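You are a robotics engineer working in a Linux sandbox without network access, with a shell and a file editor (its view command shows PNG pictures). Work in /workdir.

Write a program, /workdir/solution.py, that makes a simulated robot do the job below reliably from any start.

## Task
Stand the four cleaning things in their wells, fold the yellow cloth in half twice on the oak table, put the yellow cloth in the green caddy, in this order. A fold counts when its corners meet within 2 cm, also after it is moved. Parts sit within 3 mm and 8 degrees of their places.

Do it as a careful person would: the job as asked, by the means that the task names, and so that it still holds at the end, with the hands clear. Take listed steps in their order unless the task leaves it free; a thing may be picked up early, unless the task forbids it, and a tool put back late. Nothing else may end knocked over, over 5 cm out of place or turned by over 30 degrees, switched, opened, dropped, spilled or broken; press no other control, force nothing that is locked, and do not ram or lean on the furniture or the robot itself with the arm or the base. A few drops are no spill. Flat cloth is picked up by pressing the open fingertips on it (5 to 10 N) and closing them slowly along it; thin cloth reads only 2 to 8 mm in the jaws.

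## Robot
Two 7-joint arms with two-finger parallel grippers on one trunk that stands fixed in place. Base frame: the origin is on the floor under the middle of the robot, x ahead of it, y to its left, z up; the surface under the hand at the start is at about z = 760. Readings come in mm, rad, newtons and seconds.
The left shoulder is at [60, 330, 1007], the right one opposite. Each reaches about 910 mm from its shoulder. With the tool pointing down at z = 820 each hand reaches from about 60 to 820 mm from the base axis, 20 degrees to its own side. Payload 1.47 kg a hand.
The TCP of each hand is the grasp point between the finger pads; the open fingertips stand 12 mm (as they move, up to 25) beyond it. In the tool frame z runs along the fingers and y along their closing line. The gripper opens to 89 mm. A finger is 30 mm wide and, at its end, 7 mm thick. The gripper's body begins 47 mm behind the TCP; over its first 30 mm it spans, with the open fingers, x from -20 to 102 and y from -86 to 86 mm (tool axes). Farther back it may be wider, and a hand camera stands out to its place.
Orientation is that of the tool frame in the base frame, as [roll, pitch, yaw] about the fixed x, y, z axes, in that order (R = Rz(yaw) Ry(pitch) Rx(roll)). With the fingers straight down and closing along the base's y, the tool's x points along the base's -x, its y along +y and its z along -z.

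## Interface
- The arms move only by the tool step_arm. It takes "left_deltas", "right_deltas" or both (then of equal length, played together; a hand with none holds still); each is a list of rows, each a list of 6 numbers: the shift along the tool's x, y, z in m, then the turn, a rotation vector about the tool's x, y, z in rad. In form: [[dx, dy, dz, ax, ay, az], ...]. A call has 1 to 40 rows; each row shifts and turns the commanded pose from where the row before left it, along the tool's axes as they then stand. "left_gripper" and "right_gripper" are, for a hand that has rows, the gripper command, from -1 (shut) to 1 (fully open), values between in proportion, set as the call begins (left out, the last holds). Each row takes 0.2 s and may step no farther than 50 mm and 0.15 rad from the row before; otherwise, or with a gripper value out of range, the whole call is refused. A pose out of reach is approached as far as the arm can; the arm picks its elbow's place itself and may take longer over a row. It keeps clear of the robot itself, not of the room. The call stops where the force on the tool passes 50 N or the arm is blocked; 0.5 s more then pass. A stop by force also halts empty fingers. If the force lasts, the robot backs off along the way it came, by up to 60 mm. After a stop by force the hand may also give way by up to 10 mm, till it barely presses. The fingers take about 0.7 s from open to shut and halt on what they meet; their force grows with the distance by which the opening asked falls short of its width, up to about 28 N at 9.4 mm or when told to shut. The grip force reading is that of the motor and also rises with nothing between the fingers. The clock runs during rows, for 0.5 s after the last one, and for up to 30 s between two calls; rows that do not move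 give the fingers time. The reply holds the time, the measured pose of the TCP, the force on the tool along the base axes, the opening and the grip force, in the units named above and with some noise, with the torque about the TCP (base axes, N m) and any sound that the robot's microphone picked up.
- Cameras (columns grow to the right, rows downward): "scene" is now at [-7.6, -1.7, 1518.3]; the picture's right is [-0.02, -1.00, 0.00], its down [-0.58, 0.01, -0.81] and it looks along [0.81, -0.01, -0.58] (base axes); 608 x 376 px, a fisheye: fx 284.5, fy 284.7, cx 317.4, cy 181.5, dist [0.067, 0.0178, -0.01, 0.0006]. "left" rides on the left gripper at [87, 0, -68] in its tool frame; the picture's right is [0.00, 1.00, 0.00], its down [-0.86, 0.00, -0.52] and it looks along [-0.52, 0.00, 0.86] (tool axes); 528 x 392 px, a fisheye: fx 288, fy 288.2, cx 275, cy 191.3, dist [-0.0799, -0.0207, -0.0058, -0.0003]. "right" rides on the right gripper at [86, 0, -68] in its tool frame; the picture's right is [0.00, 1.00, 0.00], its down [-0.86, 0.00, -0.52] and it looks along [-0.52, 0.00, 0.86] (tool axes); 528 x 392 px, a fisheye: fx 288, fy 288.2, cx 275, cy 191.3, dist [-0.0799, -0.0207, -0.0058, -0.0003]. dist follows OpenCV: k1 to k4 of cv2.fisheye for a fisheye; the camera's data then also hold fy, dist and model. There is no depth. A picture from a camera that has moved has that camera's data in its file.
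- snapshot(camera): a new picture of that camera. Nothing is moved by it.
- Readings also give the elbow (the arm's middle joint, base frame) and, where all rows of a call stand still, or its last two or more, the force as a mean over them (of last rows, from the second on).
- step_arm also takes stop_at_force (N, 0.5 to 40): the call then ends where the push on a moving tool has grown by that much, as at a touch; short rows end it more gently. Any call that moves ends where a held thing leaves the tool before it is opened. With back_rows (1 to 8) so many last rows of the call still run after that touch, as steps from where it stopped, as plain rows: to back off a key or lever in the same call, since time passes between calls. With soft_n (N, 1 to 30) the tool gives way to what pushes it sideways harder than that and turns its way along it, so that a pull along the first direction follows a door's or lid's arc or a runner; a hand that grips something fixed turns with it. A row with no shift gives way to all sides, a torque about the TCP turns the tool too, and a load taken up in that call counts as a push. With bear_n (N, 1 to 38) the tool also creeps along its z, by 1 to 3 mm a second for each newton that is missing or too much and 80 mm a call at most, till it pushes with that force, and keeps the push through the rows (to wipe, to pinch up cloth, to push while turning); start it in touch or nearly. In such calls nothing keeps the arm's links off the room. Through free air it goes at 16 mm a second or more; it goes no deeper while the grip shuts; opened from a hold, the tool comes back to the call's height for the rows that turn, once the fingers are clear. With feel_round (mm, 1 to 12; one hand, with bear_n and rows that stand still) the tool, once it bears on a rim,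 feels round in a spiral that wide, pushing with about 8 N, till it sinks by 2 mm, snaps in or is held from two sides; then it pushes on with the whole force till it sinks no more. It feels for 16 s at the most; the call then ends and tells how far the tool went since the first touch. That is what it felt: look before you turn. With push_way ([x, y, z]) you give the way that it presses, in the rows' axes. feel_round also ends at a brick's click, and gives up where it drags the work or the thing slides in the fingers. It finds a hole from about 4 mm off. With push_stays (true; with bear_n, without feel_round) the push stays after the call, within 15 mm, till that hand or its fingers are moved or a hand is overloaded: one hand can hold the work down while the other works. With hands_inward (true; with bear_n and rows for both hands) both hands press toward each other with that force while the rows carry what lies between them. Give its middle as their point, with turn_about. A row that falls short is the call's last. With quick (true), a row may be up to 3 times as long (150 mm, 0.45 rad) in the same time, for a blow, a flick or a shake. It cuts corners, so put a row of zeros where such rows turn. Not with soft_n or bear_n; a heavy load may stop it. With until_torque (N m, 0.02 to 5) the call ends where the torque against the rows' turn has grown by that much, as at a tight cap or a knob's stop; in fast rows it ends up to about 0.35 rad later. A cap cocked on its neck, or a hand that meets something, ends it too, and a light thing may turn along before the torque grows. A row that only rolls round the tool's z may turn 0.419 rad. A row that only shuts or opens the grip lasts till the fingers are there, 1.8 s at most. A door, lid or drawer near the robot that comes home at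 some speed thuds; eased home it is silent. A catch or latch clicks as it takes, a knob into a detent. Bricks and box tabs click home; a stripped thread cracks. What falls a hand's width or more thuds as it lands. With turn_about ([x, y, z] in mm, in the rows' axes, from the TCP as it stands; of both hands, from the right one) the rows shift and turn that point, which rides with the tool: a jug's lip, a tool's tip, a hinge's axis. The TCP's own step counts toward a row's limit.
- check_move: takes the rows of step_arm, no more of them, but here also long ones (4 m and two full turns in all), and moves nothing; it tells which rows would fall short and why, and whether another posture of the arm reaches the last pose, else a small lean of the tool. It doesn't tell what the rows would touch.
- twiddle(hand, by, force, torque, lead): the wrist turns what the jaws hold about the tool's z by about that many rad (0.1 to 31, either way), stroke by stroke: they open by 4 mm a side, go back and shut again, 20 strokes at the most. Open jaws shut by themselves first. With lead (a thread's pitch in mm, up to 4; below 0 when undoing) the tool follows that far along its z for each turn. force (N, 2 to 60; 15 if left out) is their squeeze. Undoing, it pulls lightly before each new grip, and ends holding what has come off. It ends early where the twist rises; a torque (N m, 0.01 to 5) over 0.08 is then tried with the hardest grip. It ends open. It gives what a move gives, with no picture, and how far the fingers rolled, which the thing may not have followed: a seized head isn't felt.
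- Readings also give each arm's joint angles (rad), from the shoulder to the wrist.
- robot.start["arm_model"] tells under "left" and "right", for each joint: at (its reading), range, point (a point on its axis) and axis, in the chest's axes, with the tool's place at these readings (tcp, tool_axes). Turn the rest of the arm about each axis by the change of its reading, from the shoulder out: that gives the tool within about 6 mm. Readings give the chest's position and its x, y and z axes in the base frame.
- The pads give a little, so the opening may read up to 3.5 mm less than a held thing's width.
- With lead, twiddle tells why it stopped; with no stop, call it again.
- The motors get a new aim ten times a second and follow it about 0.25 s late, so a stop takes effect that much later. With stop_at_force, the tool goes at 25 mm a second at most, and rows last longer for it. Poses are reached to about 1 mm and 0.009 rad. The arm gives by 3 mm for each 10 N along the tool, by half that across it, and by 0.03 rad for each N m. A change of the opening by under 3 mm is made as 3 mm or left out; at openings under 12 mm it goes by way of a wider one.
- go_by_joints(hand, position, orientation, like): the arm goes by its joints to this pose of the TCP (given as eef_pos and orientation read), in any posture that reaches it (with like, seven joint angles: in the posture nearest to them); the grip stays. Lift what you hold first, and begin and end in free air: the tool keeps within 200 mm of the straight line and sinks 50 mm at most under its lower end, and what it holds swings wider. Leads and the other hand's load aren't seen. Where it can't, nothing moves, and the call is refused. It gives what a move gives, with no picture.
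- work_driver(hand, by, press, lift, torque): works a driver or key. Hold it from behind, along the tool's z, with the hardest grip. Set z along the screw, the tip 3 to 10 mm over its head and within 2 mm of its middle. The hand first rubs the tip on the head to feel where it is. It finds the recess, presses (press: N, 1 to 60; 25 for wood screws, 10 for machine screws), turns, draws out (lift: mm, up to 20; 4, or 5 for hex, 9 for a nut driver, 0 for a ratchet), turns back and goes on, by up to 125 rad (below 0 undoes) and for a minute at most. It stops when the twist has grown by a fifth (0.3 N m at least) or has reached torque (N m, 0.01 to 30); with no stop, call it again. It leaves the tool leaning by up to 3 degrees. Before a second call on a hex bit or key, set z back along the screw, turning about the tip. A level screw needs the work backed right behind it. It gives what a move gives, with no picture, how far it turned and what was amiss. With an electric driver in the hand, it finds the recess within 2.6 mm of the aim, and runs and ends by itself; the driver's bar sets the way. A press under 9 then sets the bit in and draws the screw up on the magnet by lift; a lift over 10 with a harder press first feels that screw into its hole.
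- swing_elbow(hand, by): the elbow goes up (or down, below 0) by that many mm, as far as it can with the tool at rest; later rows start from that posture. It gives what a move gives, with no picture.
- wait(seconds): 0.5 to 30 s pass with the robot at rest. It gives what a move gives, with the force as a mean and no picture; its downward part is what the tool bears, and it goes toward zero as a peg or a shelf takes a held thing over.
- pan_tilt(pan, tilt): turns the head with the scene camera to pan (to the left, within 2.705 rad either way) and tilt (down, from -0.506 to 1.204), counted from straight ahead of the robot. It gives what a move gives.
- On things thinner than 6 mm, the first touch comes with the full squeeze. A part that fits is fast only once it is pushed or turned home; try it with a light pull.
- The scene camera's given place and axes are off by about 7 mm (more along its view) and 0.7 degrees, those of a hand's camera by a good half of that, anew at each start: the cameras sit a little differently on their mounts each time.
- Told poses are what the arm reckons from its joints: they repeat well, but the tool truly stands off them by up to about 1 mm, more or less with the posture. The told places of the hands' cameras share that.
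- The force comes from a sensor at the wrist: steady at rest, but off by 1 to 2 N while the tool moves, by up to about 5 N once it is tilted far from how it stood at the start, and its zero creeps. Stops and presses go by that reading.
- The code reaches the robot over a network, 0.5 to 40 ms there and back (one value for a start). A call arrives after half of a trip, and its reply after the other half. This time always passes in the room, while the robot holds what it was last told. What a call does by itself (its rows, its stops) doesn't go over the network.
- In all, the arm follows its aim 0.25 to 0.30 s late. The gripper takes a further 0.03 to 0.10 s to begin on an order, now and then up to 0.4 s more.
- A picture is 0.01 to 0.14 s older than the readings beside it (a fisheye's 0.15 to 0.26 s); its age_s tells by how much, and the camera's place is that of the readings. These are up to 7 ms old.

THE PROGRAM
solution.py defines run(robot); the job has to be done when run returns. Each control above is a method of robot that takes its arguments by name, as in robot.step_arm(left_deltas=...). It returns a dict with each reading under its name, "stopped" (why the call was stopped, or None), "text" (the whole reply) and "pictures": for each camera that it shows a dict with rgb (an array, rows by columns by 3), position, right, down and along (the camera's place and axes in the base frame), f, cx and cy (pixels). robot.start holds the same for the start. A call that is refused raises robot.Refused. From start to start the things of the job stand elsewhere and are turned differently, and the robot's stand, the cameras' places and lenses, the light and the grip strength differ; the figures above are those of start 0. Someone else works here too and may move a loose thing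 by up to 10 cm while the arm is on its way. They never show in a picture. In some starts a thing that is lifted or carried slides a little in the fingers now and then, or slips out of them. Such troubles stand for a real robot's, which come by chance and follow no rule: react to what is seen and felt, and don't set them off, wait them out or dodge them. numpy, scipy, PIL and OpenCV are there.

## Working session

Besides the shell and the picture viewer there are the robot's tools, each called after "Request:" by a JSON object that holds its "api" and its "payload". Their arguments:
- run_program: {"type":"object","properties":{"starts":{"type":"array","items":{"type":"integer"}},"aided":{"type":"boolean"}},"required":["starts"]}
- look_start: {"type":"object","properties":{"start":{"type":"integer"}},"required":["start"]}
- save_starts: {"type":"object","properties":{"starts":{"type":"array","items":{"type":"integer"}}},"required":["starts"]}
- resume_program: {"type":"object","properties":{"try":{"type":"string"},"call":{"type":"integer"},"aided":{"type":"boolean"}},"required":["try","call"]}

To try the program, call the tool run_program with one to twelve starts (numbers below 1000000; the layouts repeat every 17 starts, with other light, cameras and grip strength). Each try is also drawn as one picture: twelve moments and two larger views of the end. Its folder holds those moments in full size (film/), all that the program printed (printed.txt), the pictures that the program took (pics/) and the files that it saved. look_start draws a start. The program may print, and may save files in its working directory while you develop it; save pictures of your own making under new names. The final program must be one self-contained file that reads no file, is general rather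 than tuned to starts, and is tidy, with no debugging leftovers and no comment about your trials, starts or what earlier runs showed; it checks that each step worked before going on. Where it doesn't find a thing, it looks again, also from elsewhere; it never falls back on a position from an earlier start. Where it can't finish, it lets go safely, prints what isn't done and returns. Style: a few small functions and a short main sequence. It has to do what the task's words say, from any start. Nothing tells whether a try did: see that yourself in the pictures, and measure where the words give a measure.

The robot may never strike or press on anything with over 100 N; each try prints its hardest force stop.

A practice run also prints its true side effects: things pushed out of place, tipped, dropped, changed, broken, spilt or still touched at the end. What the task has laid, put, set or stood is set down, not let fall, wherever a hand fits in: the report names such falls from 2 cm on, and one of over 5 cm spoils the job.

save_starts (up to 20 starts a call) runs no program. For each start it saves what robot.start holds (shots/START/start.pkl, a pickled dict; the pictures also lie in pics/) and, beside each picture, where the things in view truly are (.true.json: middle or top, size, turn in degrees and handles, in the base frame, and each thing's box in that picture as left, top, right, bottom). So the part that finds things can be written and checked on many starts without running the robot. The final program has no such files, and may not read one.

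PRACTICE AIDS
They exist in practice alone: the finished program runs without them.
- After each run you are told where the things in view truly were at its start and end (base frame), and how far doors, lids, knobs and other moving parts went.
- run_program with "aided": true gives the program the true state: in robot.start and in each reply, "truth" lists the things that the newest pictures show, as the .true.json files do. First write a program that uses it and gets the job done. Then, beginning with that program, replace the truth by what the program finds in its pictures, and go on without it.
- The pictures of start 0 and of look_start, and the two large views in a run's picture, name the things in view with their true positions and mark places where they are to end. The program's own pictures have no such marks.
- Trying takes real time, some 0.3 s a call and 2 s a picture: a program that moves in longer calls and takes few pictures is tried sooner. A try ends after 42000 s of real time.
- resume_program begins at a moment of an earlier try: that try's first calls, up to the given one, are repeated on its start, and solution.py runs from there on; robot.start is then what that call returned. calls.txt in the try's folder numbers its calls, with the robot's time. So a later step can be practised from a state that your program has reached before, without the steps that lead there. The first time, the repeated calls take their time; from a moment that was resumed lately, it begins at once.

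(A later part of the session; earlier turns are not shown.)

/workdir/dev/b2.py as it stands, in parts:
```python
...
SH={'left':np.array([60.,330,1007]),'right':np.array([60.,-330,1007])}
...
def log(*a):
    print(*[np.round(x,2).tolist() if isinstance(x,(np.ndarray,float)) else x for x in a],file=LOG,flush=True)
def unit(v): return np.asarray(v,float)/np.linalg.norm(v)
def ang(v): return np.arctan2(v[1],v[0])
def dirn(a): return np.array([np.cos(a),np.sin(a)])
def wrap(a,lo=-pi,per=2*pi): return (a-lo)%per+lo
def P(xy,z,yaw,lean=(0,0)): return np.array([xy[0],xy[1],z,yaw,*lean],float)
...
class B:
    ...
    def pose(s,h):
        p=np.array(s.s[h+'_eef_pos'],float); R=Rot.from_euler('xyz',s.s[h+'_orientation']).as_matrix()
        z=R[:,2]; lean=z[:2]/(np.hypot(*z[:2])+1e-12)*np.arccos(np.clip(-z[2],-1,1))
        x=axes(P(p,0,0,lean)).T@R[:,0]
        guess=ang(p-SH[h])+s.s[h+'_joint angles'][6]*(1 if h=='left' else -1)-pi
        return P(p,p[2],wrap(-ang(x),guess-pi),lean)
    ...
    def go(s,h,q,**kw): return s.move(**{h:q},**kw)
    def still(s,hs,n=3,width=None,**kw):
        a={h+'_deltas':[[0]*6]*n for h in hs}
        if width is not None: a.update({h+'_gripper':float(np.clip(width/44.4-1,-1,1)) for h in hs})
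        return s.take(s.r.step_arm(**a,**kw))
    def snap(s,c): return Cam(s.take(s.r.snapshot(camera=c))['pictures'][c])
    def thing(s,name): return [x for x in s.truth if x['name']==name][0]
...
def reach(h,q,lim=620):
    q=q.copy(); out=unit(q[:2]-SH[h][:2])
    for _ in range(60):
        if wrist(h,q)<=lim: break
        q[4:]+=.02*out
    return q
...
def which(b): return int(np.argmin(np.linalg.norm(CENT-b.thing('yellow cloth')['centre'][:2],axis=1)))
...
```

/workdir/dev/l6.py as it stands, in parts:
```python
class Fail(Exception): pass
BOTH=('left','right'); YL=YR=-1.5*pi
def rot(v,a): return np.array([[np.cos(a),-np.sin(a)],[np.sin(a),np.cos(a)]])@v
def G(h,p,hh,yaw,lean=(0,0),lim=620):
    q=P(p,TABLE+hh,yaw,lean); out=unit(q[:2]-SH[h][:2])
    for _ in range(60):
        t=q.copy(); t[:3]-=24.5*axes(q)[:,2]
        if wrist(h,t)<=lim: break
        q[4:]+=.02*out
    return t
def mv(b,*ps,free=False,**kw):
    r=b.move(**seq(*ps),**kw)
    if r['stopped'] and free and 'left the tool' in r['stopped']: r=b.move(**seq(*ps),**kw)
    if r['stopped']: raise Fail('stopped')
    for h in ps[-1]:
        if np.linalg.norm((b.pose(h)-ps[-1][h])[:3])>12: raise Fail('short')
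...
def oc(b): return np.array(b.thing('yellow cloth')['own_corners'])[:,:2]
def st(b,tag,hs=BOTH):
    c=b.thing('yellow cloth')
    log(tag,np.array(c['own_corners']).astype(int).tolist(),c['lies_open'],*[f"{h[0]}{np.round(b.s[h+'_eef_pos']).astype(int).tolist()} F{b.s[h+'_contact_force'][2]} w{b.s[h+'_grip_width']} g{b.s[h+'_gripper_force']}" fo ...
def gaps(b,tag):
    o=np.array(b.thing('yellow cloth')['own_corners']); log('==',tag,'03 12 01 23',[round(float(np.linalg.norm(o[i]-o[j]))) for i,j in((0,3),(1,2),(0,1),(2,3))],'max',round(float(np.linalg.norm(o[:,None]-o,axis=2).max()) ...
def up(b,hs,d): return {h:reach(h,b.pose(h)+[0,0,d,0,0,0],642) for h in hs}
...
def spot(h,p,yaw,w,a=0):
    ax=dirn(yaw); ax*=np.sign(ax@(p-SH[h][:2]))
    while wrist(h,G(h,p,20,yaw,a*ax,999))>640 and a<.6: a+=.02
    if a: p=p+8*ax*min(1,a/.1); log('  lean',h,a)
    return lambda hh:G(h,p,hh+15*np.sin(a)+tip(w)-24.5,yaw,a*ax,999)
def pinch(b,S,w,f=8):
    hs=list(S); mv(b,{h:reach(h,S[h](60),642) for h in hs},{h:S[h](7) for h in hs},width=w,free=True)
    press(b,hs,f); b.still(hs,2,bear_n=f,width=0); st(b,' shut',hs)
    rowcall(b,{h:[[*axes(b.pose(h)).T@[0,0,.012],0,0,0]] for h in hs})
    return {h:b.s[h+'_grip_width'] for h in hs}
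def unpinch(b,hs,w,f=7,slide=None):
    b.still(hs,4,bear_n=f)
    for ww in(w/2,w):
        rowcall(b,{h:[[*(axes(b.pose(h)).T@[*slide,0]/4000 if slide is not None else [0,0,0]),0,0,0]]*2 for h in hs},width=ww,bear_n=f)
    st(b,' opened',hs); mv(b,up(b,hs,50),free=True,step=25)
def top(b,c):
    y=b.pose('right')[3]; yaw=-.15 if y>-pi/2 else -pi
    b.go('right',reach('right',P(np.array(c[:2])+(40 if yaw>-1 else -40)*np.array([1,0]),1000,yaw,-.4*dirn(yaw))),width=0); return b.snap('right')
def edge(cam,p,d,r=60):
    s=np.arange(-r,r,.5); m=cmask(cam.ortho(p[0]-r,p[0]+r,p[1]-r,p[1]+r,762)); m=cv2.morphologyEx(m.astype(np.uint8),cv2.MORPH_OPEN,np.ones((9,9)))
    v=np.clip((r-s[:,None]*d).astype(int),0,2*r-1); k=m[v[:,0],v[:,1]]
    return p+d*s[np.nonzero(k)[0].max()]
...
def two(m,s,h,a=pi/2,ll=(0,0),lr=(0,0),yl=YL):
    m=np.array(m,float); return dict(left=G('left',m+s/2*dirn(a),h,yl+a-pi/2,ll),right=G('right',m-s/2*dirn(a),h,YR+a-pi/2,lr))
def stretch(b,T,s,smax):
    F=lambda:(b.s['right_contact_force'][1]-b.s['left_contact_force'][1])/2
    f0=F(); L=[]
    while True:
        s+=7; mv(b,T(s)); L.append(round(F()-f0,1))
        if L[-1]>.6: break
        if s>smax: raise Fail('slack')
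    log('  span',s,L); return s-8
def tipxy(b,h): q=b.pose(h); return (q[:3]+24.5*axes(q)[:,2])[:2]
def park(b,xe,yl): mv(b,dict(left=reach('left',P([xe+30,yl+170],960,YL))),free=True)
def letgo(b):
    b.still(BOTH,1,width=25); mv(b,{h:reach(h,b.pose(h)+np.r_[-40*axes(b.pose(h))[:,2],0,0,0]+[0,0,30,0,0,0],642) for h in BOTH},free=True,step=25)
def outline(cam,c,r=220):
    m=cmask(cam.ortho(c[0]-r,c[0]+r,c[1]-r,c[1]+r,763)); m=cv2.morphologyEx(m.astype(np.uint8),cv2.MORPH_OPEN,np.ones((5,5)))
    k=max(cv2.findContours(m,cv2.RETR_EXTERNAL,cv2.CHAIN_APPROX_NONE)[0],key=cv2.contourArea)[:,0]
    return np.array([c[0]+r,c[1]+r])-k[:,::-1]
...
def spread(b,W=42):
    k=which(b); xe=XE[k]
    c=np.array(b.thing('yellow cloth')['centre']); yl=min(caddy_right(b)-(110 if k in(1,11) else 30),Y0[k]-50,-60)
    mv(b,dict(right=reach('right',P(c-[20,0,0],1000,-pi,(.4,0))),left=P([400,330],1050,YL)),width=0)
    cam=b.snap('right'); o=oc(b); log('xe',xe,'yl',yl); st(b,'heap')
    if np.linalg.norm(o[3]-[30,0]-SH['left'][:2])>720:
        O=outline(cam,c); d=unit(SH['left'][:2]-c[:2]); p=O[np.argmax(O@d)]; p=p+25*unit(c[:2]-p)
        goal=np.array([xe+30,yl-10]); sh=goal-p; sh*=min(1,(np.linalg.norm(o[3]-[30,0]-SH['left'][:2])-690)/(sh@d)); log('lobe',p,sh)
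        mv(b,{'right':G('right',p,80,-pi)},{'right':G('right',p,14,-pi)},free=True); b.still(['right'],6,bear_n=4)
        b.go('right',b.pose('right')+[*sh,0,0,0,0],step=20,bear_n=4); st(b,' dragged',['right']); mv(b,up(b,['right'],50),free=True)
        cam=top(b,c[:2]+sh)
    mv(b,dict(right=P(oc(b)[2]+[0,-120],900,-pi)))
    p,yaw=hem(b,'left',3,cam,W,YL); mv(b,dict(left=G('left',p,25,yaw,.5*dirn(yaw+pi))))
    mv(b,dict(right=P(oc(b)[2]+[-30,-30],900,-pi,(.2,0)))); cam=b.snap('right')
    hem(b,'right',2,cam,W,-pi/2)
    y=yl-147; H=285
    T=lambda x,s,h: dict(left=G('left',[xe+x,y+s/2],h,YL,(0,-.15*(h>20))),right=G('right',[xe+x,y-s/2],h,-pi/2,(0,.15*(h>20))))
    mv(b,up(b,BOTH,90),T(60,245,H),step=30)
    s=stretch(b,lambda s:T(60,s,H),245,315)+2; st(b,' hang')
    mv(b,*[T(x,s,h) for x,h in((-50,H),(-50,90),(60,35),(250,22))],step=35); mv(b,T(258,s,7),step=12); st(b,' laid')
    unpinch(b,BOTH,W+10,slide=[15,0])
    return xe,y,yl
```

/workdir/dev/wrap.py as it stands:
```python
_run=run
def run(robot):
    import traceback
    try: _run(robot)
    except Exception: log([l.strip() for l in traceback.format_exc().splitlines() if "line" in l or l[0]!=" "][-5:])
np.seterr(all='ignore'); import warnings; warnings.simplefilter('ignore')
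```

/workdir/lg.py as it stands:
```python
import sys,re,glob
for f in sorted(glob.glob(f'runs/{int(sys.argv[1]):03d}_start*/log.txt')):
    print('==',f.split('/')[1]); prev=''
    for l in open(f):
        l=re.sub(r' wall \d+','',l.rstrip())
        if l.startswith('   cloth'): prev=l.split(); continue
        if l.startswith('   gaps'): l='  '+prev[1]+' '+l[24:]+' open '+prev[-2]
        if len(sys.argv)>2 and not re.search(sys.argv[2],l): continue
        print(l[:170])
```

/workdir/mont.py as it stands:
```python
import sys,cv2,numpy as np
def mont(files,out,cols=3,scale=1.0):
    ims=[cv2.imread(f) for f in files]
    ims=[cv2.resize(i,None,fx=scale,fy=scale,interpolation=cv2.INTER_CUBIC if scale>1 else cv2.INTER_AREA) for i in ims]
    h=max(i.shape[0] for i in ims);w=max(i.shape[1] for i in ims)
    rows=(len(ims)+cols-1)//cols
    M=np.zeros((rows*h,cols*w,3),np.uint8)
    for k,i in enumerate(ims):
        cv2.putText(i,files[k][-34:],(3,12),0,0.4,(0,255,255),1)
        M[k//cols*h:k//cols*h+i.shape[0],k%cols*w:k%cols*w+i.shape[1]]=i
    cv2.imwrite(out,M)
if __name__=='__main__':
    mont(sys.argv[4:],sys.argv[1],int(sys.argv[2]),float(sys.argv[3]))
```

```bash
cd /workdir; python lg.py 19; python mont.py v/a.png 4 0.95 $(ls runs/019_start4/pics/0*left.png | tail -n +2 | head -12)
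```

```text
== 019_start11
-0.4 1.1 [-0.7, -0.7, 0.2, 0.01, 0.0, -0.0] [0.787, 0.534, 0.351, 2.264, -2.251, 0.963, 1.131] [182.0, 181.9, 1234.2] [0.0, 0.7, 0.8] 42.4
-0.4 1.35 [-0.5, -0.2, -1.0, -0.01, 0.0, -0.01] [0.857, 0.658, 0.349, 2.297, -2.361, 1.339, 1.258] [189.2, 153.0, 1208.7] [0.1, 0.8, 0.2] 45.4
0 1.2 [0.5, -0.4, -0.2, 0.0, 0.01, 0.01] [0.927, 0.709, 0.394, 2.054, -1.808, 1.33, 1.079] [179.9, 136.0, 1198.0] [0.2, 1.2, 0.8] 48.9
-0.7 1.2 [-0.5, -1.0, 1.4, 0.0, -0.0, 0.0] [0.744, 0.668, 0.384, 2.107, -2.621, 0.927, 1.14] [207.9, 167.0, 1207.1] [-0.3, -0.8, 0.4] 53.6
== 019_start13
-0.4 1.1 [-0.7, -1.0, 1.0, -0.01, -0.01, -0.01] [-1.059, -0.71, 2.278, 2.251, -2.035, 0.466, 1.494] [-10.9, 121.0, 1207.0] [0.3, -0.2, 0.3] 46.3
-0.4 1.35 [-0.1, -0.4, 1.0, 0.0, -0.01, 0.0] [-0.967, -0.862, 2.314, 2.269, -1.946, 0.721, 1.621] [-48.0, 106.2, 1171.0] [0.2, -0.1, 0.4] 50.8
0 1.2 [0.7, -0.3, 0.4, -0.0, 0.01, -0.0] [-0.988, -0.88, 2.3, 2.121, -1.159, 0.658, 1.028] [-44.0, 101.0, 1167.1] [0.2, 0.1, 0.1] 54.3
-0.7 1.2 [0.3, 0.3, -0.7, 0.0, 0.01, -0.0] [-1.208, -0.787, 2.426, 2.098, -2.454, 0.602, 1.723] [7.8, 98.0, 1186.0] [0.0, -0.2, 0.1] 58.4
== 019_start4
-0.4 1.1 [0.5, 0.4, -0.1, 0.0, 0.0, 0.0] [2.005, 0.555, -0.641, 2.335, -1.888, 0.667, 1.337] [8.9, 143.9, 1233.8] [-0.3, -0.1, 0.1] 41.0
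-0.4 1.35 [0.9, -0.8, -0.1, 0.0, 0.01, 0.0] [2.068, 0.705, -0.576, 2.321, -1.861, 0.949, 1.489] [-22.0, 120.0, 1202.1] [0.1, -0.1, 0.1] 43.9
0 1.2 [-0.3, -0.5, -0.3, -0.01, 0.0, -0.0] [2.028, 0.719, -0.562, 2.129, -1.241, 0.909, 1.079] [-14.9, 114.9, 1198.1] [0.1, 0.2, 0.0] 47.5
-0.7 1.2 [-0.2, -0.7, 0.1, 0.0, 0.0, -0.0] [1.909, 0.675, -0.567, 2.175, -2.311, 0.705, 1.543] [14.0, 115.0, 1208.0] [0.4, -0.6, -0.4] 51.8
== 019_start8
-0.4 1.1 [-1.1, -1.1, 0.3, -0.0, -0.0, -0.01] [0.984, 0.555, 0.037, 2.152, -2.313, 0.782, 1.201] [168.9, 163.1, 1227.9] [2.3, 1.5, 1.7] 43.4
-0.4 1.35 [-0.2, -0.3, 0.4, -0.0, -0.0, -0.0] [1.059, 0.651, 0.037, 2.203, -2.388, 1.145, 1.349] [166.0, 138.0, 1208.1] [2.9, 2.5, 2.0] 46.4
0 1.2 [0.7, -0.1, 0.8, 0.01, 0.0, 0.0] [1.121, 0.693, 0.058, 1.986, -1.775, 1.094, 1.079] [155.9, 124.1, 1199.0] [2.0, 1.3, 1.6] 51.3
-0.7 1.2 [0.3, -0.3, -1.2, -0.0, 0.0, -0.0] [0.927, 0.688, 0.099, 1.984, -2.704, 0.782, 1.299] [192.1, 146.0, 1200.0] [2.0, 1.8, 1.0] 55.3
```

View /workdir/v/a.png

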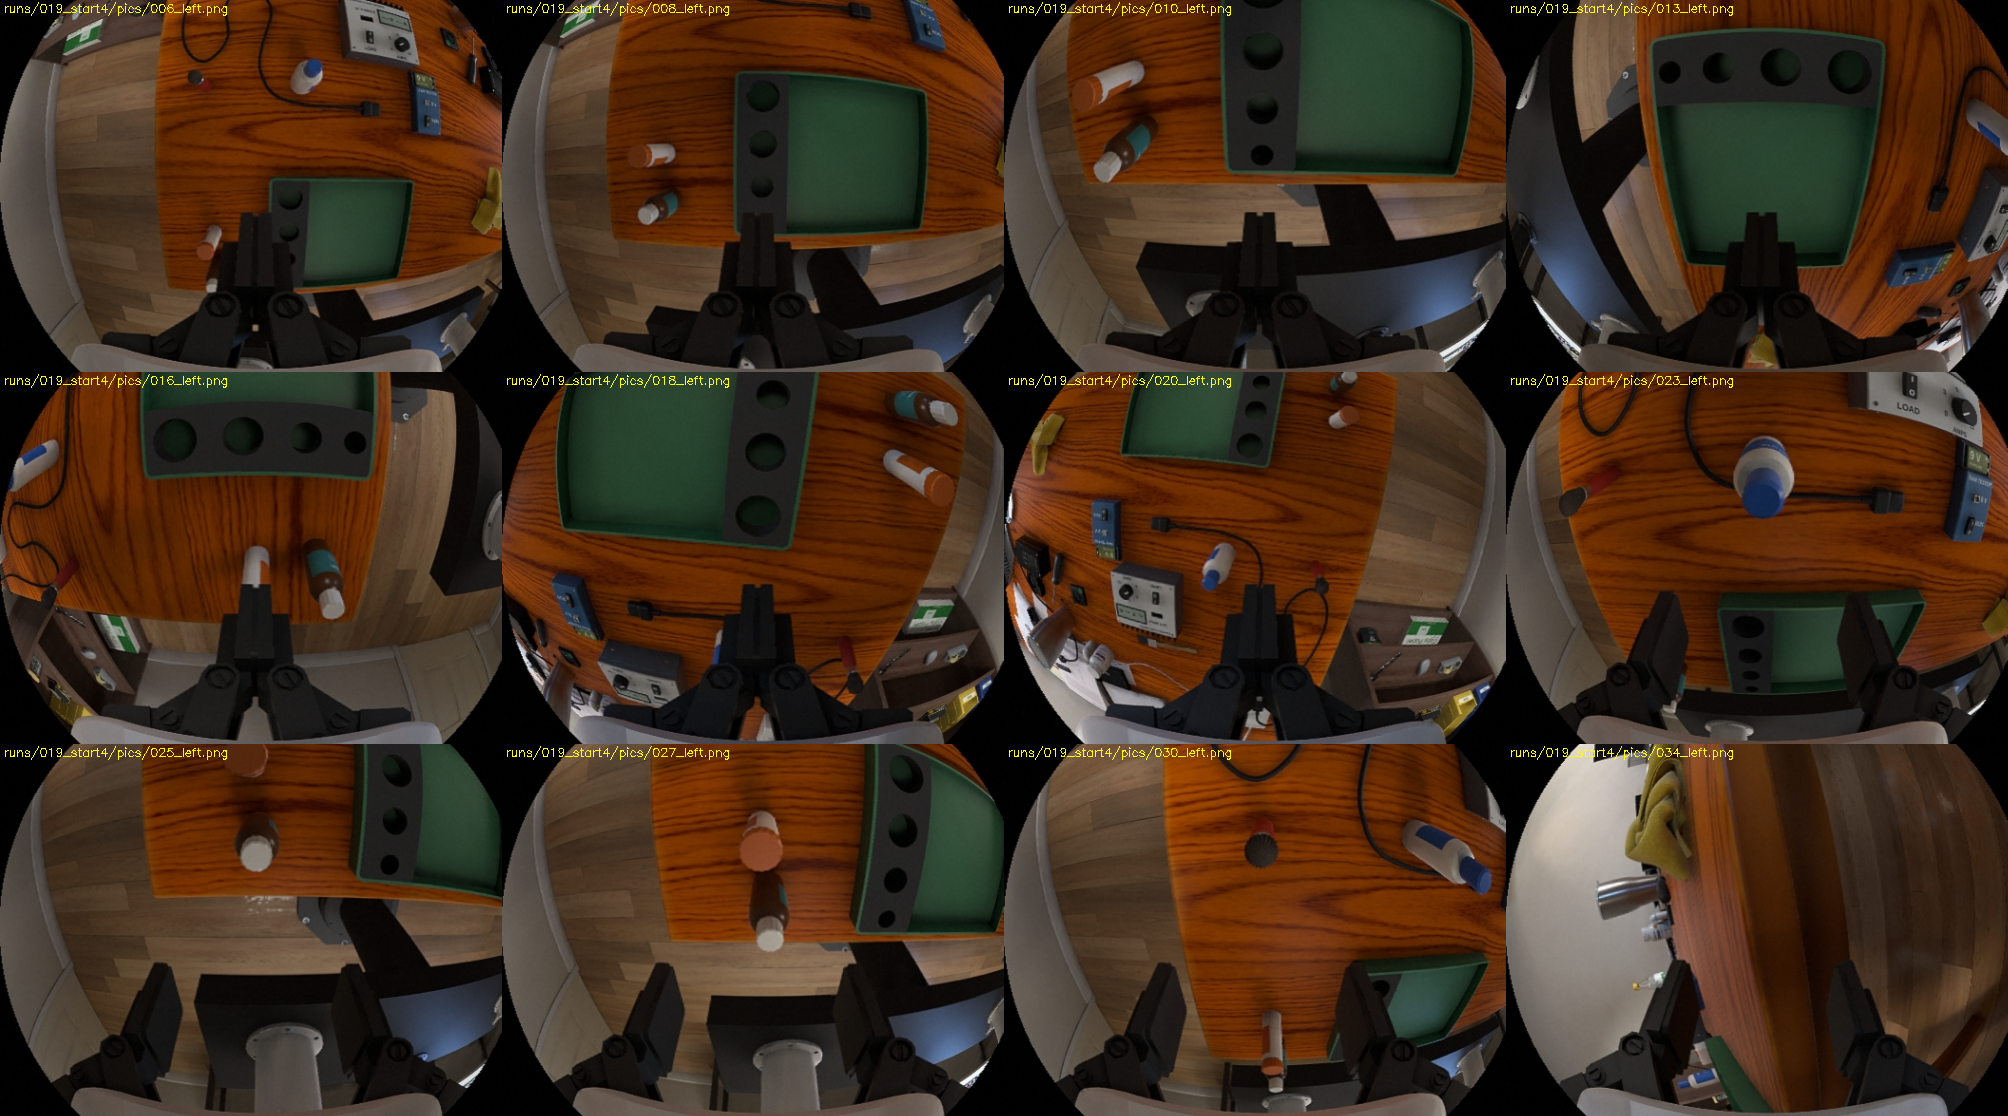

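```bash
cd /workdir; python - <<'E'
s=open('dev/l6.py').read()
a=s.index("    if np.linalg.norm(o[3]-[30,0]"); z=s.index("    mv(b,dict(right=P(oc(b)[2]+[0,-120]")
s=s[:a]+'''    for depth in(38,55):
        o=oc(b); c=np.array(b.thing('yellow cloth')['centre']); far=np.linalg.norm(o[3]-[30,0]-SH['left'][:2])
        if far<(720 if depth<40 else 790): break
        O=outline(cam,c); d=unit(SH['left'][:2]-c[:2]); p=O[np.argmax(O@d)]; p=p+depth*unit(c[:2]-p)
        goal=np.array([xe+40,yl-20]); sh=goal-p; sh*=min(1,(far-690)/(sh@d)); log('lobe',p,sh)
        mv(b,{'right':G('right',p,80,-pi)},{'right':G('right',p,14,-pi)},free=True); b.still(['right'],6,bear_n=4)
        b.go('right',b.pose('right')+[*sh,0,0,0,0],step=20,bear_n=4); st(b,' dragged',['right']); mv(b,up(b,['right'],50),free=True)
        cam=top(b,c[:2]+sh)
'''+s[z:]
open('dev/l7.py','w').write(s)
E
cat > dev/e17.py <<'E'
def fold1(b,xe,y,yl,W):
    for tr in range(2):
        park(b,xe,yl); cam=top(b,[xe+150,y]); o=gaps(b,'FLAT'); S={}; E={}
        for h,i,sg in(('left',0,-1),('right',1,1)):
            e=rot(unit(o[0]-o[1]),-pi/2); n=rot(e,sg*pi/2); p=edge(cam,o[i]+145*e,-n,40)+9*n
            S[h]=spot(h,p,YL+ang(e),W); E[h]=e
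        w=pinch(b,S,W); o2=oc(b); legs=[(o2[i]-tipxy(b,h))@e for h,i in(('left',0),('left',3),('right',1),('right',2))]; log('== legs',W,w,np.array(legs),'moved',((o2-o)@e)[[0,3,1,2]])
        b.snap('left'); b.snap('right')
        if min(w.values())>1.2 and max(w.values())<8 and (tr or all(108<-l<124 for l in legs[::2])): break
        mv(b,up(b,BOTH,-6),free=True); unpinch(b,BOTH,min(W+12,88))
    else: raise Fail('fold1')
    H=160; m=np.array([xe+150,y])
    mv(b,two(m,252,H),step=25); s=stretch(b,lambda s:two(m,s,H),252,300)+3; gaps(b,'hang1')
    ye=yl-30; L=lambda dy,h:two([xe+155,ye+dy],s,h,pi,(0,-.55),(0,.1))
    mv(b,two([xe+150,ye-140],s,165,.75*pi,(0,-.3)),L(-150,160),step=30)
    mv(b,L(-125,112),L(-68,50),L(0,8),step=25); gaps(b,'laid1'); letgo(b)
    park(b,xe,yl); return top(b,[xe+160,ye-70])
def fold2(b,cam,xe,yl,W,bias,tilt):
    o=gaps(b,'FOLD1')
    a,c=(o[0]+o[3])/2,(o[1]+o[2])/2; e=unit(c-a); n=rot(e,pi/2); m=(a+c)/2+bias*e; yaw=YL+ang(e)
    pl=edge(cam,m+146*n,n,40)-9*n; pr=edge(cam,m,-n,40)+12*n
    mv(b,dict(left=reach('left',P(pl+[0,110],900,yaw+pi)),right=P(pr+[0,-110],900,yaw)),free=True,width=W)
    S={'left':spot('left',pl,yaw+pi,W),'right':spot('right',pr,yaw,W)}
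    w=pinch(b,S,W); o2=oc(b); legs=(o2-tipxy(b,'right'))@e; log('== legs2',W,bias,w,legs,'moved',(o2-o)@e); b.snap('right'); b.snap('left')
    q={h:b.pose(h) for h in BOTH}; T={h:tipxy(b,h) for h in BOTH}; x0=xe+30-T['right'][0]
    D=lambda k,z,t=0:{h:G(h,T[h]+(k+x0)*e,z,q[h][3],q[h][4:]+t*e,642) for h in BOTH}
    mv(b,D(-x0,160),step=25); gaps(b,'hang2')
    for t in(.7-tilt,tilt):
        mv(b,D(145,155),step=30); mv(b,D(122,112),D(64,50,t/2),D(0,9,t),step=25); gaps(b,f'laid2 {t:.1f}')
    letgo(b)
    mv(b,dict(left=reach('left',P([xe+30,yl+250],960,-pi))),free=True); cam=top(b,[xe+130,yl-85]); gaps(b,'FOLD2'); return cam
def transfer(b,cam,xe,yl):
    o=oc(b); O=outline(cam,o.mean(0)+[-60,60]); c=np.array(b.thing('yellow cloth')['centre'][:2]); u=unit(o.mean(0)-c); t=o[np.argmax(o@u)]; c=t-100*u
    turn=wrap(pi-.2-ang(u),-2*pi); h='right'; yg=min(c[1]-25,yl-95); az=-.45
    goal=np.array([xe-37,yg+20])+100*dirn(-.2)
    mv(b,{h:G(h,c,70,-pi/2)},{h:G(h,c,6,-pi/2)},width=70,free=True); b.still([h],5,bear_n=4); q=b.pose(h)
    b.go(h,[P([c[0],yg],q[2],q[3]-.2),P([xe+100,yg],q[2],q[3]+turn),P(goal,q[2],q[3]+turn)],step=20,bear_n=4)
    mv(b,up(b,[h],70),free=True); b.go(h,reach(h,P([xe+20,yg-10],990,-pi,(.4,0)))); b.snap(h); o=gaps(b,'EDGE')
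    h='left'; d=dirn(az); t=o.mean(0); p=t+d*(xe-10-t[0])/d[0]; yaw=YL+az
    F=lambda k,z,ln=1.4:{h:G(h,p+k*d,z,yaw,ln*d,999)}
    mv(b,dict(right=P([450,-600],1000,-pi),left=reach(h,P([xe,yl+60],980,yaw))),width=56); mv(b,F(-70,120),F(-70,3)); b.snap(h); mv(b,F(0,3),step=20); b.snap(h)
    b.still([h],1,width=0); st(b,' face',[h]); gaps(b,'gripped'); b.snap(h)
    mv(b,F(15,50),F(90,170,.7),F(140,230,0),step=25); gaps(b,'hang3'); b.snap(h); b.snap('scene')
    tr=[x for x in b.truth if x['name']=='green caddy' and 'top' in x][0]; c=np.array(tr['top'][:2]); a=np.radians(tr['yaw'])
    g=min((dirn(a+pi/4),dirn(a-pi/4)),key=lambda g:g[0]-.1*g[1]); yaw=YL+ang(-g)
    L=lambda k,z,t=0:{h:G(h,c+k*g,z+4,yaw,-t*g,640)}
    mv(b,L(-92,230),L(-92,180),step=30); b.snap('scene'); mv(b,L(-50,148),L(25,78,.2),L(74,8,.4),step=20); gaps(b,'laid3'); b.snap(h)
    b.still([h],1,width=22); mv(b,L(84,25,.5),L(84,90,.4),free=True,step=15); b.go(h,reach(h,P(c-[40,0],1000,-pi,(.4,0))),width=0); b.snap(h); gaps(b,'MOVED')
V={0:(72,3,0),13:(72,11,.7),5:(58,3,0),8:(72,3,.7),1:(58,3,.7),10:(72,11,0),2:(66,7,0),7:(72,-3,.7)}
def run(robot):
    b=B(robot); k=which(b); robot.pan_tilt(pan=-.1,tilt=.85); xe,y,yl=spread(b)
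    cam=fold1(b,xe,y,yl,72)
    cam=fold2(b,cam,xe,yl,*V[k]); transfer(b,cam,xe,yl)
E
cat dev/b2.py dev/cam.py dev/l7.py dev/e17.py dev/wrap.py > solution.py; python -c "import solution"; rm -f log.txt
```

```text
(no output)
```

Request:
{"api": "run_program", "payload": {"starts": [0,13,5,8,1,10,2,7], "aided": true}}

```text
start 0: the program ran to its end; ended at 159 s after 92 calls; force stops 0; side effects: cc cloth is still touched; picture: runs/020_start0/film.png
truly, at the start (base frame, mm): green caddy middle [556.0, 246.0, 773.0], turned -87.0 degrees; screen spray middle [718.0, 230.0, 818.0], turned 180.0 degrees; alcohol bottle middle [601.0, 478.0, 805.0], turned -126.0 degrees; swab tube middle [761.0, 455.0, 804.0], turned 131.0 degrees; lens brush middle [615.0, 419.0, 805.0], turned -114.0 degrees; yellow cloth middle [586.0, -190.0, 775.0], its own corners [[614.0, -122.0, 767.0], [551.0, -170.0, 761.0], [543.0, -313.0, 761.0], [700.0, -167.0, 762.0]], 27% lying open; green caddy top [557.0, 217.0, 764.0], turned -87.0 degrees; fan tester switch middle [755.0, 58.0, 788.0], turned to -9.0 degrees (shut -9.0, open 9.0); fan tester middle [791.0, 50.0, 776.0], turned -90.0 degrees; mains connector middle [765.0, 173.0, 767.0], turned 0.0 degrees; fan tester battery middle [832.0, 50.0, 771.0], turned -90.0 degrees
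truly, at the end (base frame, mm): green caddy middle [556.0, 246.0, 773.0], turned -87.0 degrees; screen spray middle [718.0, 230.0, 818.0], turned 180.0 degrees; alcohol bottle middle [601.0, 478.0, 805.0], turned -126.0 degrees; swab tube middle [761.0, 455.0, 804.0], turned 131.0 degrees; lens brush middle [615.0, 419.0, 805.0], turned -114.0 degrees; yellow cloth middle [551.0, -176.0, 901.0], its own corners [[546.0, -184.0, 995.0], [542.0, -196.0, 996.0], [537.0, -206.0, 995.0], [542.0, -192.0, 996.0]], 10% lying open; cover screw middle [615.0, -638.0, 799.0], turned -94.0 degrees; cross screwdriver middle [505.0, -730.0, 775.0], turned -88.0 degrees; cover screw middle [655.0, -641.0, 799.0], turned -94.0 degrees; brick cover middle [630.0, -715.0, 797.0], turned -94.0 degrees; grey power brick middle [630.0, -715.0, 777.0], turned -94.0 degrees; cover screw middle [605.0, -790.0, 799.0], turned -94.0 degrees; cover screw middle [644.0, -792.0, 799.0], turned -94.0 degrees; new blue fan middle [565.0, -870.0, 765.0], turned -82.0 degrees; clogged fan middle [630.0, -870.0, 765.0], turned -96.0 degrees; base cover middle [891.0, -269.0, 800.0], turned -94.0 degrees
truly, parts that move: fan tester switch turns from -9 (shut) to 9 (open) degrees: -9 at the start, -9 to -9 on the way, -9 at the end; current dial turns from 0 (shut) to 240 (open) degrees: -0 at the start, -0 to -0 on the way, -0 at the end; quiet fan rotor turns from 0 (shut) to 360 (open) degrees: 0 at the start, 0 to 0 on the way, 0 at the end; blower rotor turns from 0 (shut) to 360 (open) degrees: 0 at the start, 0 to 0 on the way, 0 at the end; load switch turns from -9 (shut) to 9 (open) degrees: -9 at the start, -9 to -9 on the way, -9 at the end

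start 13: the program ran to its end; ended at 162 s after 88 calls; force stops 0; side effects: none; picture: runs/020_start13/film.png
truly, at the start (base frame, mm): green caddy middle [546.0, 8.0, 773.0], turned -89.0 degrees; screen spray middle [439.0, 278.0, 818.0], turned 171.0 degrees; alcohol bottle middle [774.0, 129.0, 805.0], turned 175.0 degrees; swab tube middle [584.0, 246.0, 804.0], turned 39.0 degrees; lens brush middle [687.0, 153.0, 805.0], turned -61.0 degrees; yellow cloth middle [590.0, -317.0, 776.0], its own corners [[612.0, -248.0, 761.0], [553.0, -302.0, 761.0], [550.0, -438.0, 761.0], [698.0, -287.0, 761.0]], 27% lying open; green caddy top [546.0, -21.0, 764.0], turned -89.0 degrees; fan tester switch middle [705.0, -92.0, 788.0], turned to -9.0 degrees (shut -9.0, open 9.0); fan tester middle [740.0, -100.0, 776.0], turned -90.0 degrees; mains connector middle [715.0, 23.0, 767.0], turned 0.0 degrees; fan tester battery middle [782.0, -100.0, 771.0], turned -90.0 degrees
truly, at the end (base frame, mm): green caddy middle [576.0, 71.0, 773.0], turned -92.0 degrees; screen spray middle [439.0, 278.0, 818.0], turned 171.0 degrees; alcohol bottle middle [774.0, 129.0, 805.0], turned 175.0 degrees; lens brush middle [687.0, 153.0, 805.0], turned -61.0 degrees; yellow cloth middle [445.0, -219.0, 765.0], its own corners [[388.0, -180.0, 761.0], [356.0, -196.0, 765.0], [354.0, -217.0, 761.0], [348.0, -229.0, 751.0]], 25% lying open; green caddy top [575.0, 42.0, 764.0], turned -92.0 degrees; cover screw middle [565.0, -788.0, 799.0], turned -94.0 degrees; cover screw middle [605.0, -791.0, 799.0], turned -94.0 degrees; cross screwdriver middle [455.0, -880.0, 775.0], turned -88.0 degrees; parts dish middle [715.0, -640.0, 770.0], turned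 -90.0 degrees; brick cover middle [580.0, -865.0, 797.0], turned -94.0 degrees; grey power brick middle [580.0, -865.0, 777.0], turned -94.0 degrees; cover screw middle [555.0, -940.0, 799.0], turned -94.0 degrees; fan tester switch middle [705.0, -92.0, 788.0], turned to -9.0 degrees (shut -9.0, open 9.0); cover screw middle [594.0, -942.0, 799.0], turned -94.0 degrees; fan tester middle [740.0, -100.0, 776.0], turned -90.0 degrees
truly, parts that move: fan tester switch turns from -9 (shut) to 9 (open) degrees: -9 at the start, -9 to -9 on the way, -9 at the end; current dial turns from 0 (shut) to 240 (open) degrees: -0 at the start, -0 to -0 on the way, -0 at the end; load switch turns from -9 (shut) to 9 (open) degrees: -9 at the start, -9 to -9 on the way, -9 at the end; blower rotor turns from 0 (shut) to 360 (open) degrees: 0 at the start, 0 to 0 on the way, 0 at the end

start 5: the program ran to its end; ended at 161 s after 85 calls; force stops 0; side effects: cc cloth is still touched; picture: runs/020_start5/film.png
truly, at the start (base frame, mm): green caddy middle [532.0, 247.0, 773.0], turned -172.0 degrees; screen spray middle [577.0, 442.0, 818.0], turned 170.0 degrees; alcohol bottle middle [724.0, 472.0, 805.0], turned -3.0 degrees; swab tube middle [482.0, 467.0, 804.0], turned 84.0 degrees; lens brush middle [716.0, 394.0, 805.0], turned -84.0 degrees; yellow cloth middle [547.0, -99.0, 777.0], its own corners [[581.0, -36.0, 768.0], [516.0, -81.0, 761.0], [515.0, -222.0, 761.0], [649.0, -79.0, 762.0]], 25% lying open; green caddy top [503.0, 243.0, 764.0], turned -172.0 degrees; fan tester switch middle [705.0, 58.0, 788.0], turned to -9.0 degrees (shut -9.0, open 9.0); fan tester middle [741.0, 50.0, 776.0], turned -90.0 degrees; mains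 connector middle [715.0, 173.0, 767.0], turned 0.0 degrees; fan tester battery middle [782.0, 50.0, 771.0], turned -90.0 degrees; current dial middle [827.0, 123.0, 825.0], turned to -0.0 degrees (shut 0.0, open 240.0)
truly, at the end (base frame, mm): green caddy middle [532.0, 247.0, 773.0], turned -172.0 degrees; screen spray middle [577.0, 442.0, 818.0], turned 170.0 degrees; alcohol bottle middle [724.0, 472.0, 805.0], turned -3.0 degrees; swab tube middle [482.0, 467.0, 804.0], turned 84.0 degrees; lens brush middle [716.0, 394.0, 805.0], turned -84.0 degrees; yellow cloth middle [498.0, -248.0, 904.0], its own corners [[466.0, -242.0, 986.0], [485.0, -227.0, 1008.0], [462.0, -302.0, 962.0], [463.0, -274.0, 953.0]], 13% lying open; cover screw middle [565.0, -638.0, 799.0], turned -94.0 degrees; cover screw middle [605.0, -641.0, 799.0], turned -94.0 degrees; cross screwdriver middle [455.0, -730.0, 775.0], turned -88.0 degrees; brick cover middle [580.0, -715.0, 797.0], turned -94.0 degrees; grey power brick middle [580.0, -715.0, 777.0], turned -94.0 degrees; cover screw middle [555.0, -790.0, 799.0], turned -94.0 degrees; cover screw middle [594.0, -792.0, 799.0], turned -94.0 degrees; new blue fan middle [515.0, -870.0, 765.0], turned -82.0 degrees; parts dish middle [715.0, -490.0, 770.0], turned -90.0 degrees; clogged fan middle [580.0, -870.0, 765.0], turned -96.0 degrees
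truly, parts that move: fan tester switch turns from -9 (shut) to 9 (open) degrees: -9 at the start, -9 to -9 on the way, -9 at the end; current dial turns from 0 (shut) to 240 (open) degrees: -0 at the start, -0 to -0 on the way, -0 at the end; blower rotor turns from 0 (shut) to 360 (open) degrees: 0 at the start, 0 to 0 on the way, 0 at the end; load switch turns from -9 (shut) to 9 (open) degrees: -9 at the start, -9 to -9 on the way, -9 at the end

start 8: the program ran to its end; ended at 23 s after 11 calls; force stops 0; side effects: cc caddy is still touched; picture: runs/020_start8/film.png
truly, at the start (base frame, mm): green caddy middle [640.0, 100.0, 773.0], turned -86.0 degrees; screen spray middle [625.0, 379.0, 818.0], turned 126.0 degrees; alcohol bottle middle [735.0, 457.0, 805.0], turned -103.0 degrees; swab tube middle [537.0, 500.0, 804.0], turned 22.0 degrees; lens brush middle [742.0, 324.0, 805.0], turned -67.0 degrees; yellow cloth middle [684.0, -161.0, 776.0], its own corners [[696.0, -92.0, 765.0], [648.0, -161.0, 761.0], [686.0, -289.0, 767.0], [781.0, -112.0, 761.0]], 25% lying open; green caddy top [642.0, 71.0, 764.0], turned -86.0 degrees
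truly, at the end (base frame, mm): green caddy middle [644.0, 98.0, 773.0], turned -86.0 degrees; alcohol bottle middle [735.0, 457.0, 805.0], turned -103.0 degrees; swab tube middle [537.0, 500.0, 804.0], turned 22.0 degrees; lens brush middle [742.0, 324.0, 805.0], turned -67.0 degrees; yellow cloth middle [581.0, -120.0, 772.0], its own corners [[584.0, -61.0, 761.0], [546.0, -133.0, 761.0], [650.0, -244.0, 761.0], [659.0, -28.0, 761.0]], 29% lying open; green caddy top [646.0, 69.0, 764.0], turned -86.0 degrees; fan tester switch middle [805.0, 58.0, 788.0], turned to -9.0 degrees (shut -9.0, open 9.0); fan tester middle [841.0, 50.0, 776.0], turned -90.0 degrees; parts dish middle [815.0, -490.0, 770.0], turned -90.0 degrees; cover screw middle [665.0, -638.0, 799.0], turned -94.0 degrees; cover screw middle [705.0, -641.0, 799.0], turned -94.0 degrees; base cover middle [941.0, -269.0, 800.0], turned -94.0 degrees; power brick middle [941.0, -275.0, 780.0], turned -94.0 degrees; cross screwdriver middle [1003.0, -161.0, 773.0], turned -29.0 degrees; brick cover middle [680.0, -715.0, 797.0], turned -94.0 degrees; grey power brick middle [680.0, -715.0, 777.0], turned -94.0 degrees
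truly, parts that move: fan tester switch turns from -9 (shut) to 9 (open) degrees: -9 at the start, -9 to -9 on the way, -9 at the end; current dial turns from 0 (shut) to 240 (open) degrees: -0 at the start, -0 to -0 on the way, -0 at the end

start 1: the program ran to its end; ended at 164 s after 93 calls; force stops 0; side effects: cc cloth is still touched; picture: runs/020_start1/film.png
truly, at the start (base frame, mm): green caddy middle [561.0, 137.0, 773.0], turned 74.0 degrees; screen spray middle [745.0, 388.0, 818.0], turned -130.0 degrees; alcohol bottle middle [471.0, 366.0, 805.0], turned 39.0 degrees; swab tube middle [521.0, 478.0, 804.0], turned 45.0 degrees; lens brush middle [592.0, 329.0, 805.0], turned -108.0 degrees; yellow cloth middle [640.0, -189.0, 777.0], its own corners [[630.0, -119.0, 775.0], [603.0, -195.0, 761.0], [634.0, -328.0, 761.0], [720.0, -107.0, 761.0]], 31% lying open; green caddy top [569.0, 165.0, 764.0], turned 74.0 degrees; fan tester switch middle [755.0, 58.0, 788.0], turned to -9.0 degrees (shut -9.0, open 9.0); fan tester middle [791.0, 50.0, 776.0], turned -90.0 degrees
truly, at the end (base frame, mm): green caddy middle [561.0, 137.0, 773.0], turned 74.0 degrees; screen spray middle [745.0, 388.0, 818.0], turned -130.0 degrees; alcohol bottle middle [471.0, 366.0, 805.0], turned 39.0 degrees; swab tube middle [521.0, 478.0, 804.0], turned 45.0 degrees; lens brush middle [592.0, 329.0, 805.0], turned -108.0 degrees; yellow cloth middle [533.0, -302.0, 885.0], its own corners [[516.0, -270.0, 955.0], [521.0, -272.0, 984.0], [495.0, -345.0, 924.0], [509.0, -344.0, 963.0]], 12% lying open; green caddy top [569.0, 165.0, 764.0], turned 74.0 degrees; cover screw middle [615.0, -638.0, 799.0], turned -94.0 degrees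; cross screwdriver middle [505.0, -730.0, 775.0], turned -88.0 degrees; cover screw middle [655.0, -641.0, 799.0], turned -94.0 degrees; brick cover middle [630.0, -715.0, 797.0], turned -94.0 degrees; grey power brick middle [630.0, -715.0, 777.0], turned -94.0 degrees; cover screw middle [605.0, -790.0, 799.0], turned -94.0 degrees; cover screw middle [644.0, -792.0, 799.0], turned -94.0 degrees; parts dish middle [765.0, -490.0, 770.0], turned -90.0 degrees; new blue fan middle [565.0, -870.0, 765.0], turned -82.0 degrees
truly, parts that move: fan tester switch turns from -9 (shut) to 9 (open) degrees: -9 at the start, -9 to -9 on the way, -9 at the end; blower rotor turns from 0 (shut) to 360 (open) degrees: 0 at the start, 0 to 0 on the way, 0 at the end; current dial turns from 0 (shut) to 240 (open) degrees: -0 at the start, -0 to -0 on the way, -0 at the end; load switch turns from -9 (shut) to 9 (open) degrees: -9 at the start, -9 to -9 on the way, -9 at the end

start 10: the program ran to its end; ended at 117 s after 62 calls; force stops 0; side effects: cc cloth is still touched; picture: runs/020_start10/film.png
truly, at the start (base frame, mm): green caddy middle [552.0, 147.0, 773.0], turned -91.0 degrees; screen spray middle [729.0, 434.0, 818.0], turned 142.0 degrees; alcohol bottle middle [712.0, 151.0, 805.0], turned 37.0 degrees; swab tube middle [567.0, 341.0, 804.0], turned -79.0 degrees; lens brush middle [691.0, 222.0, 805.0], turned -98.0 degrees; yellow cloth middle [577.0, -186.0, 776.0], its own corners [[580.0, -130.0, 769.0], [535.0, -189.0, 761.0], [580.0, -310.0, 761.0], [661.0, -107.0, 761.0]], 27% lying open; green caddy top [551.0, 118.0, 764.0], turned -91.0 degrees; fan tester switch middle [755.0, 8.0, 788.0], turned to -9.0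 degrees (shut -9.0, open 9.0); fan tester middle [790.0, 0.0, 776.0], turned -90.0 degrees
truly, at the end (base frame, mm): green caddy middle [552.0, 147.0, 773.0], turned -91.0 degrees; alcohol bottle middle [712.0, 151.0, 805.0], turned 37.0 degrees; swab tube middle [567.0, 341.0, 804.0], turned -79.0 degrees; yellow cloth middle [535.0, -137.0, 778.0], its own corners [[594.0, -198.0, 761.0], [593.0, -209.0, 769.0], [605.0, -192.0, 766.0], [603.0, -190.0, 764.0]], 18% lying open; fan tester switch middle [755.0, 8.0, 788.0], turned to -9.0 degrees (shut -9.0, open 9.0); fan tester middle [790.0, 0.0, 776.0], turned -90.0 degrees; mains connector middle [765.0, 123.0, 767.0], turned 0.0 degrees; current dial middle [877.0, 73.0, 825.0], turned to -0.0 degrees (shut 0.0, open 240.0); base cover middle [891.0, -319.0, 800.0], turned -94.0 degrees; power brick middle [891.0, -325.0, 780.0], turned -94.0 degrees; cross screwdriver middle [953.0, -211.0, 773.0], turned -29.0 degrees; load switch middle [879.0, 131.0, 818.0], turned to -9.0 degrees (shut -9.0, open 9.0); parts dish middle [765.0, -540.0, 770.0], turned -90.0 degrees
truly, parts that move: fan tester switch turns from -9 (shut) to 9 (open) degrees: -9 at the start, -9 to -9 on the way, -9 at the end; current dial turns from 0 (shut) to 240 (open) degrees: -0 at the start, -0 to -0 on the way, -0 at the end; load switch turns from -9 (shut) to 9 (open) degrees: -9 at the start, -9 to -9 on the way, -9 at the end; quiet fan rotor turns from 0 (shut) to 360 (open) degrees: 0 at the start, 0 to 0 on the way, 0 at the end

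start 2: the program ran to its end; ended at 162 s after 92 calls; force stops 0; side effects: cc cloth is still touched; picture: runs/020_start2/film.png
truly, at the start (base frame, mm): green caddy middle [591.0, 18.0, 773.0], turned -105.0 degrees; screen spray middle [544.0, 333.0, 818.0], turned 149.0 degrees; alcohol bottle middle [539.0, 224.0, 805.0], turned -149.0 degrees; swab tube middle [726.0, 286.0, 804.0], turned 84.0 degrees; lens brush middle [788.0, 270.0, 805.0], turned -53.0 degrees; yellow cloth middle [547.0, -363.0, 775.0], its own corners [[544.0, -278.0, 767.0], [511.0, -359.0, 761.0], [529.0, -490.0, 761.0], [638.0, -295.0, 761.0]], 29% lying open; green caddy top [584.0, -10.0, 764.0], turned -105.0 degrees
truly, at the end (base frame, mm): green caddy middle [591.0, 18.0, 773.0], turned -105.0 degrees; screen spray middle [544.0, 333.0, 818.0], turned 149.0 degrees; swab tube middle [726.0, 286.0, 804.0], turned 84.0 degrees; lens brush middle [788.0, 270.0, 805.0], turned -53.0 degrees; yellow cloth middle [535.0, -277.0, 887.0], its own corners [[535.0, -271.0, 962.0], [525.0, -271.0, 987.0], [517.0, -291.0, 984.0], [500.0, -272.0, 904.0]], 12% lying open; green caddy top [584.0, -10.0, 764.0], turned -105.0 degrees; cover screw middle [615.0, -788.0, 799.0], turned -94.0 degrees; cover screw middle [655.0, -791.0, 799.0], turned -94.0 degrees; cross screwdriver middle [505.0, -880.0, 775.0], turned -88.0 degrees; brick cover middle [630.0, -865.0, 797.0], turned -94.0 degrees; fan tester middle [790.0, -100.0, 776.0], turned -90.0 degrees; grey power brick middle [630.0, -865.0, 777.0], turned -94.0 degrees; parts dish middle [765.0, -640.0, 770.0], turned -90.0 degrees; cover screw middle [605.0, -940.0, 799.0], turned -94.0 degrees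; base cover middle [891.0, -419.0, 800.0], turned -94.0 degrees; cover screw middle [644.0, -942.0, 799.0], turned -94.0 degrees
truly, parts that move: fan tester switch turns from -9 (shut) to 9 (open) degrees: -9 at the start, -9 to -9 on the way, -9 at the end; current dial turns from 0 (shut) to 240 (open) degrees: -0 at the start, -0 to -0 on the way, -0 at the end; load switch turns from -9 (shut) to 9 (open) degrees: -9 at the start, -9 to -9 on the way, -9 at the end; blower rotor turns from 0 (shut) to 360 (open) degrees: 0 at the start, 0 to 0 on the way, 0 at the end

start 7: the program ran to its end; ended at 53 s after 26 calls; force stops 0; side effects: cc cloth is still touched; picture: runs/020_start7/film.png
truly, at the start (base frame, mm): green caddy middle [597.0, 51.0, 773.0], turned -94.0 degrees; screen spray middle [697.0, 237.0, 818.0], turned 176.0 degrees; alcohol bottle middle [568.0, 318.0, 805.0], turned 33.0 degrees; swab tube middle [778.0, 268.0, 804.0], turned -141.0 degrees; lens brush middle [610.0, 215.0, 805.0], turned -107.0 degrees; yellow cloth middle [598.0, -306.0, 774.0], its own corners [[617.0, -236.0, 761.0], [557.0, -301.0, 761.0], [596.0, -440.0, 761.0], [692.0, -270.0, 761.0]], 25% lying open; green caddy top [595.0, 22.0, 764.0], turned -94.0 degrees
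truly, at the end (base frame, mm): green caddy middle [597.0, 51.0, 773.0], turned -94.0 degrees; screen spray middle [697.0, 237.0, 818.0], turned 176.0 degrees; alcohol bottle middle [568.0, 318.0, 805.0], turned 33.0 degrees; swab tube middle [778.0, 268.0, 804.0], turned -141.0 degrees; lens brush middle [610.0, 215.0, 805.0], turned -107.0 degrees; yellow cloth middle [490.0, -264.0, 934.0], its own corners [[491.0, -139.0, 796.0], [529.0, -325.0, 784.0], [512.0, -389.0, 1048.0], [500.0, -149.0, 1044.0]], 12% lying open; green caddy top [595.0, 22.0, 764.0], turned -94.0 degrees; fan tester switch middle [755.0, -42.0, 788.0], turned to -9.0 degrees (shut -9.0, open 9.0); fan tester middle [790.0, -50.0, 776.0], turned -90.0 degrees
truly, parts that move: fan tester switch turns from -9 (shut) to 9 (open) degrees: -9 at the start, -9 to -9 on the way, -9 at the end; current dial turns from 0 (shut) to 240 (open) degrees: -0 at the start, -0 to -0 on the way, -0 at the end; load switch turns from -9 (shut) to 9 (open) degrees: -9 at the start, -9 to -9 on the way, -9 at the end
```

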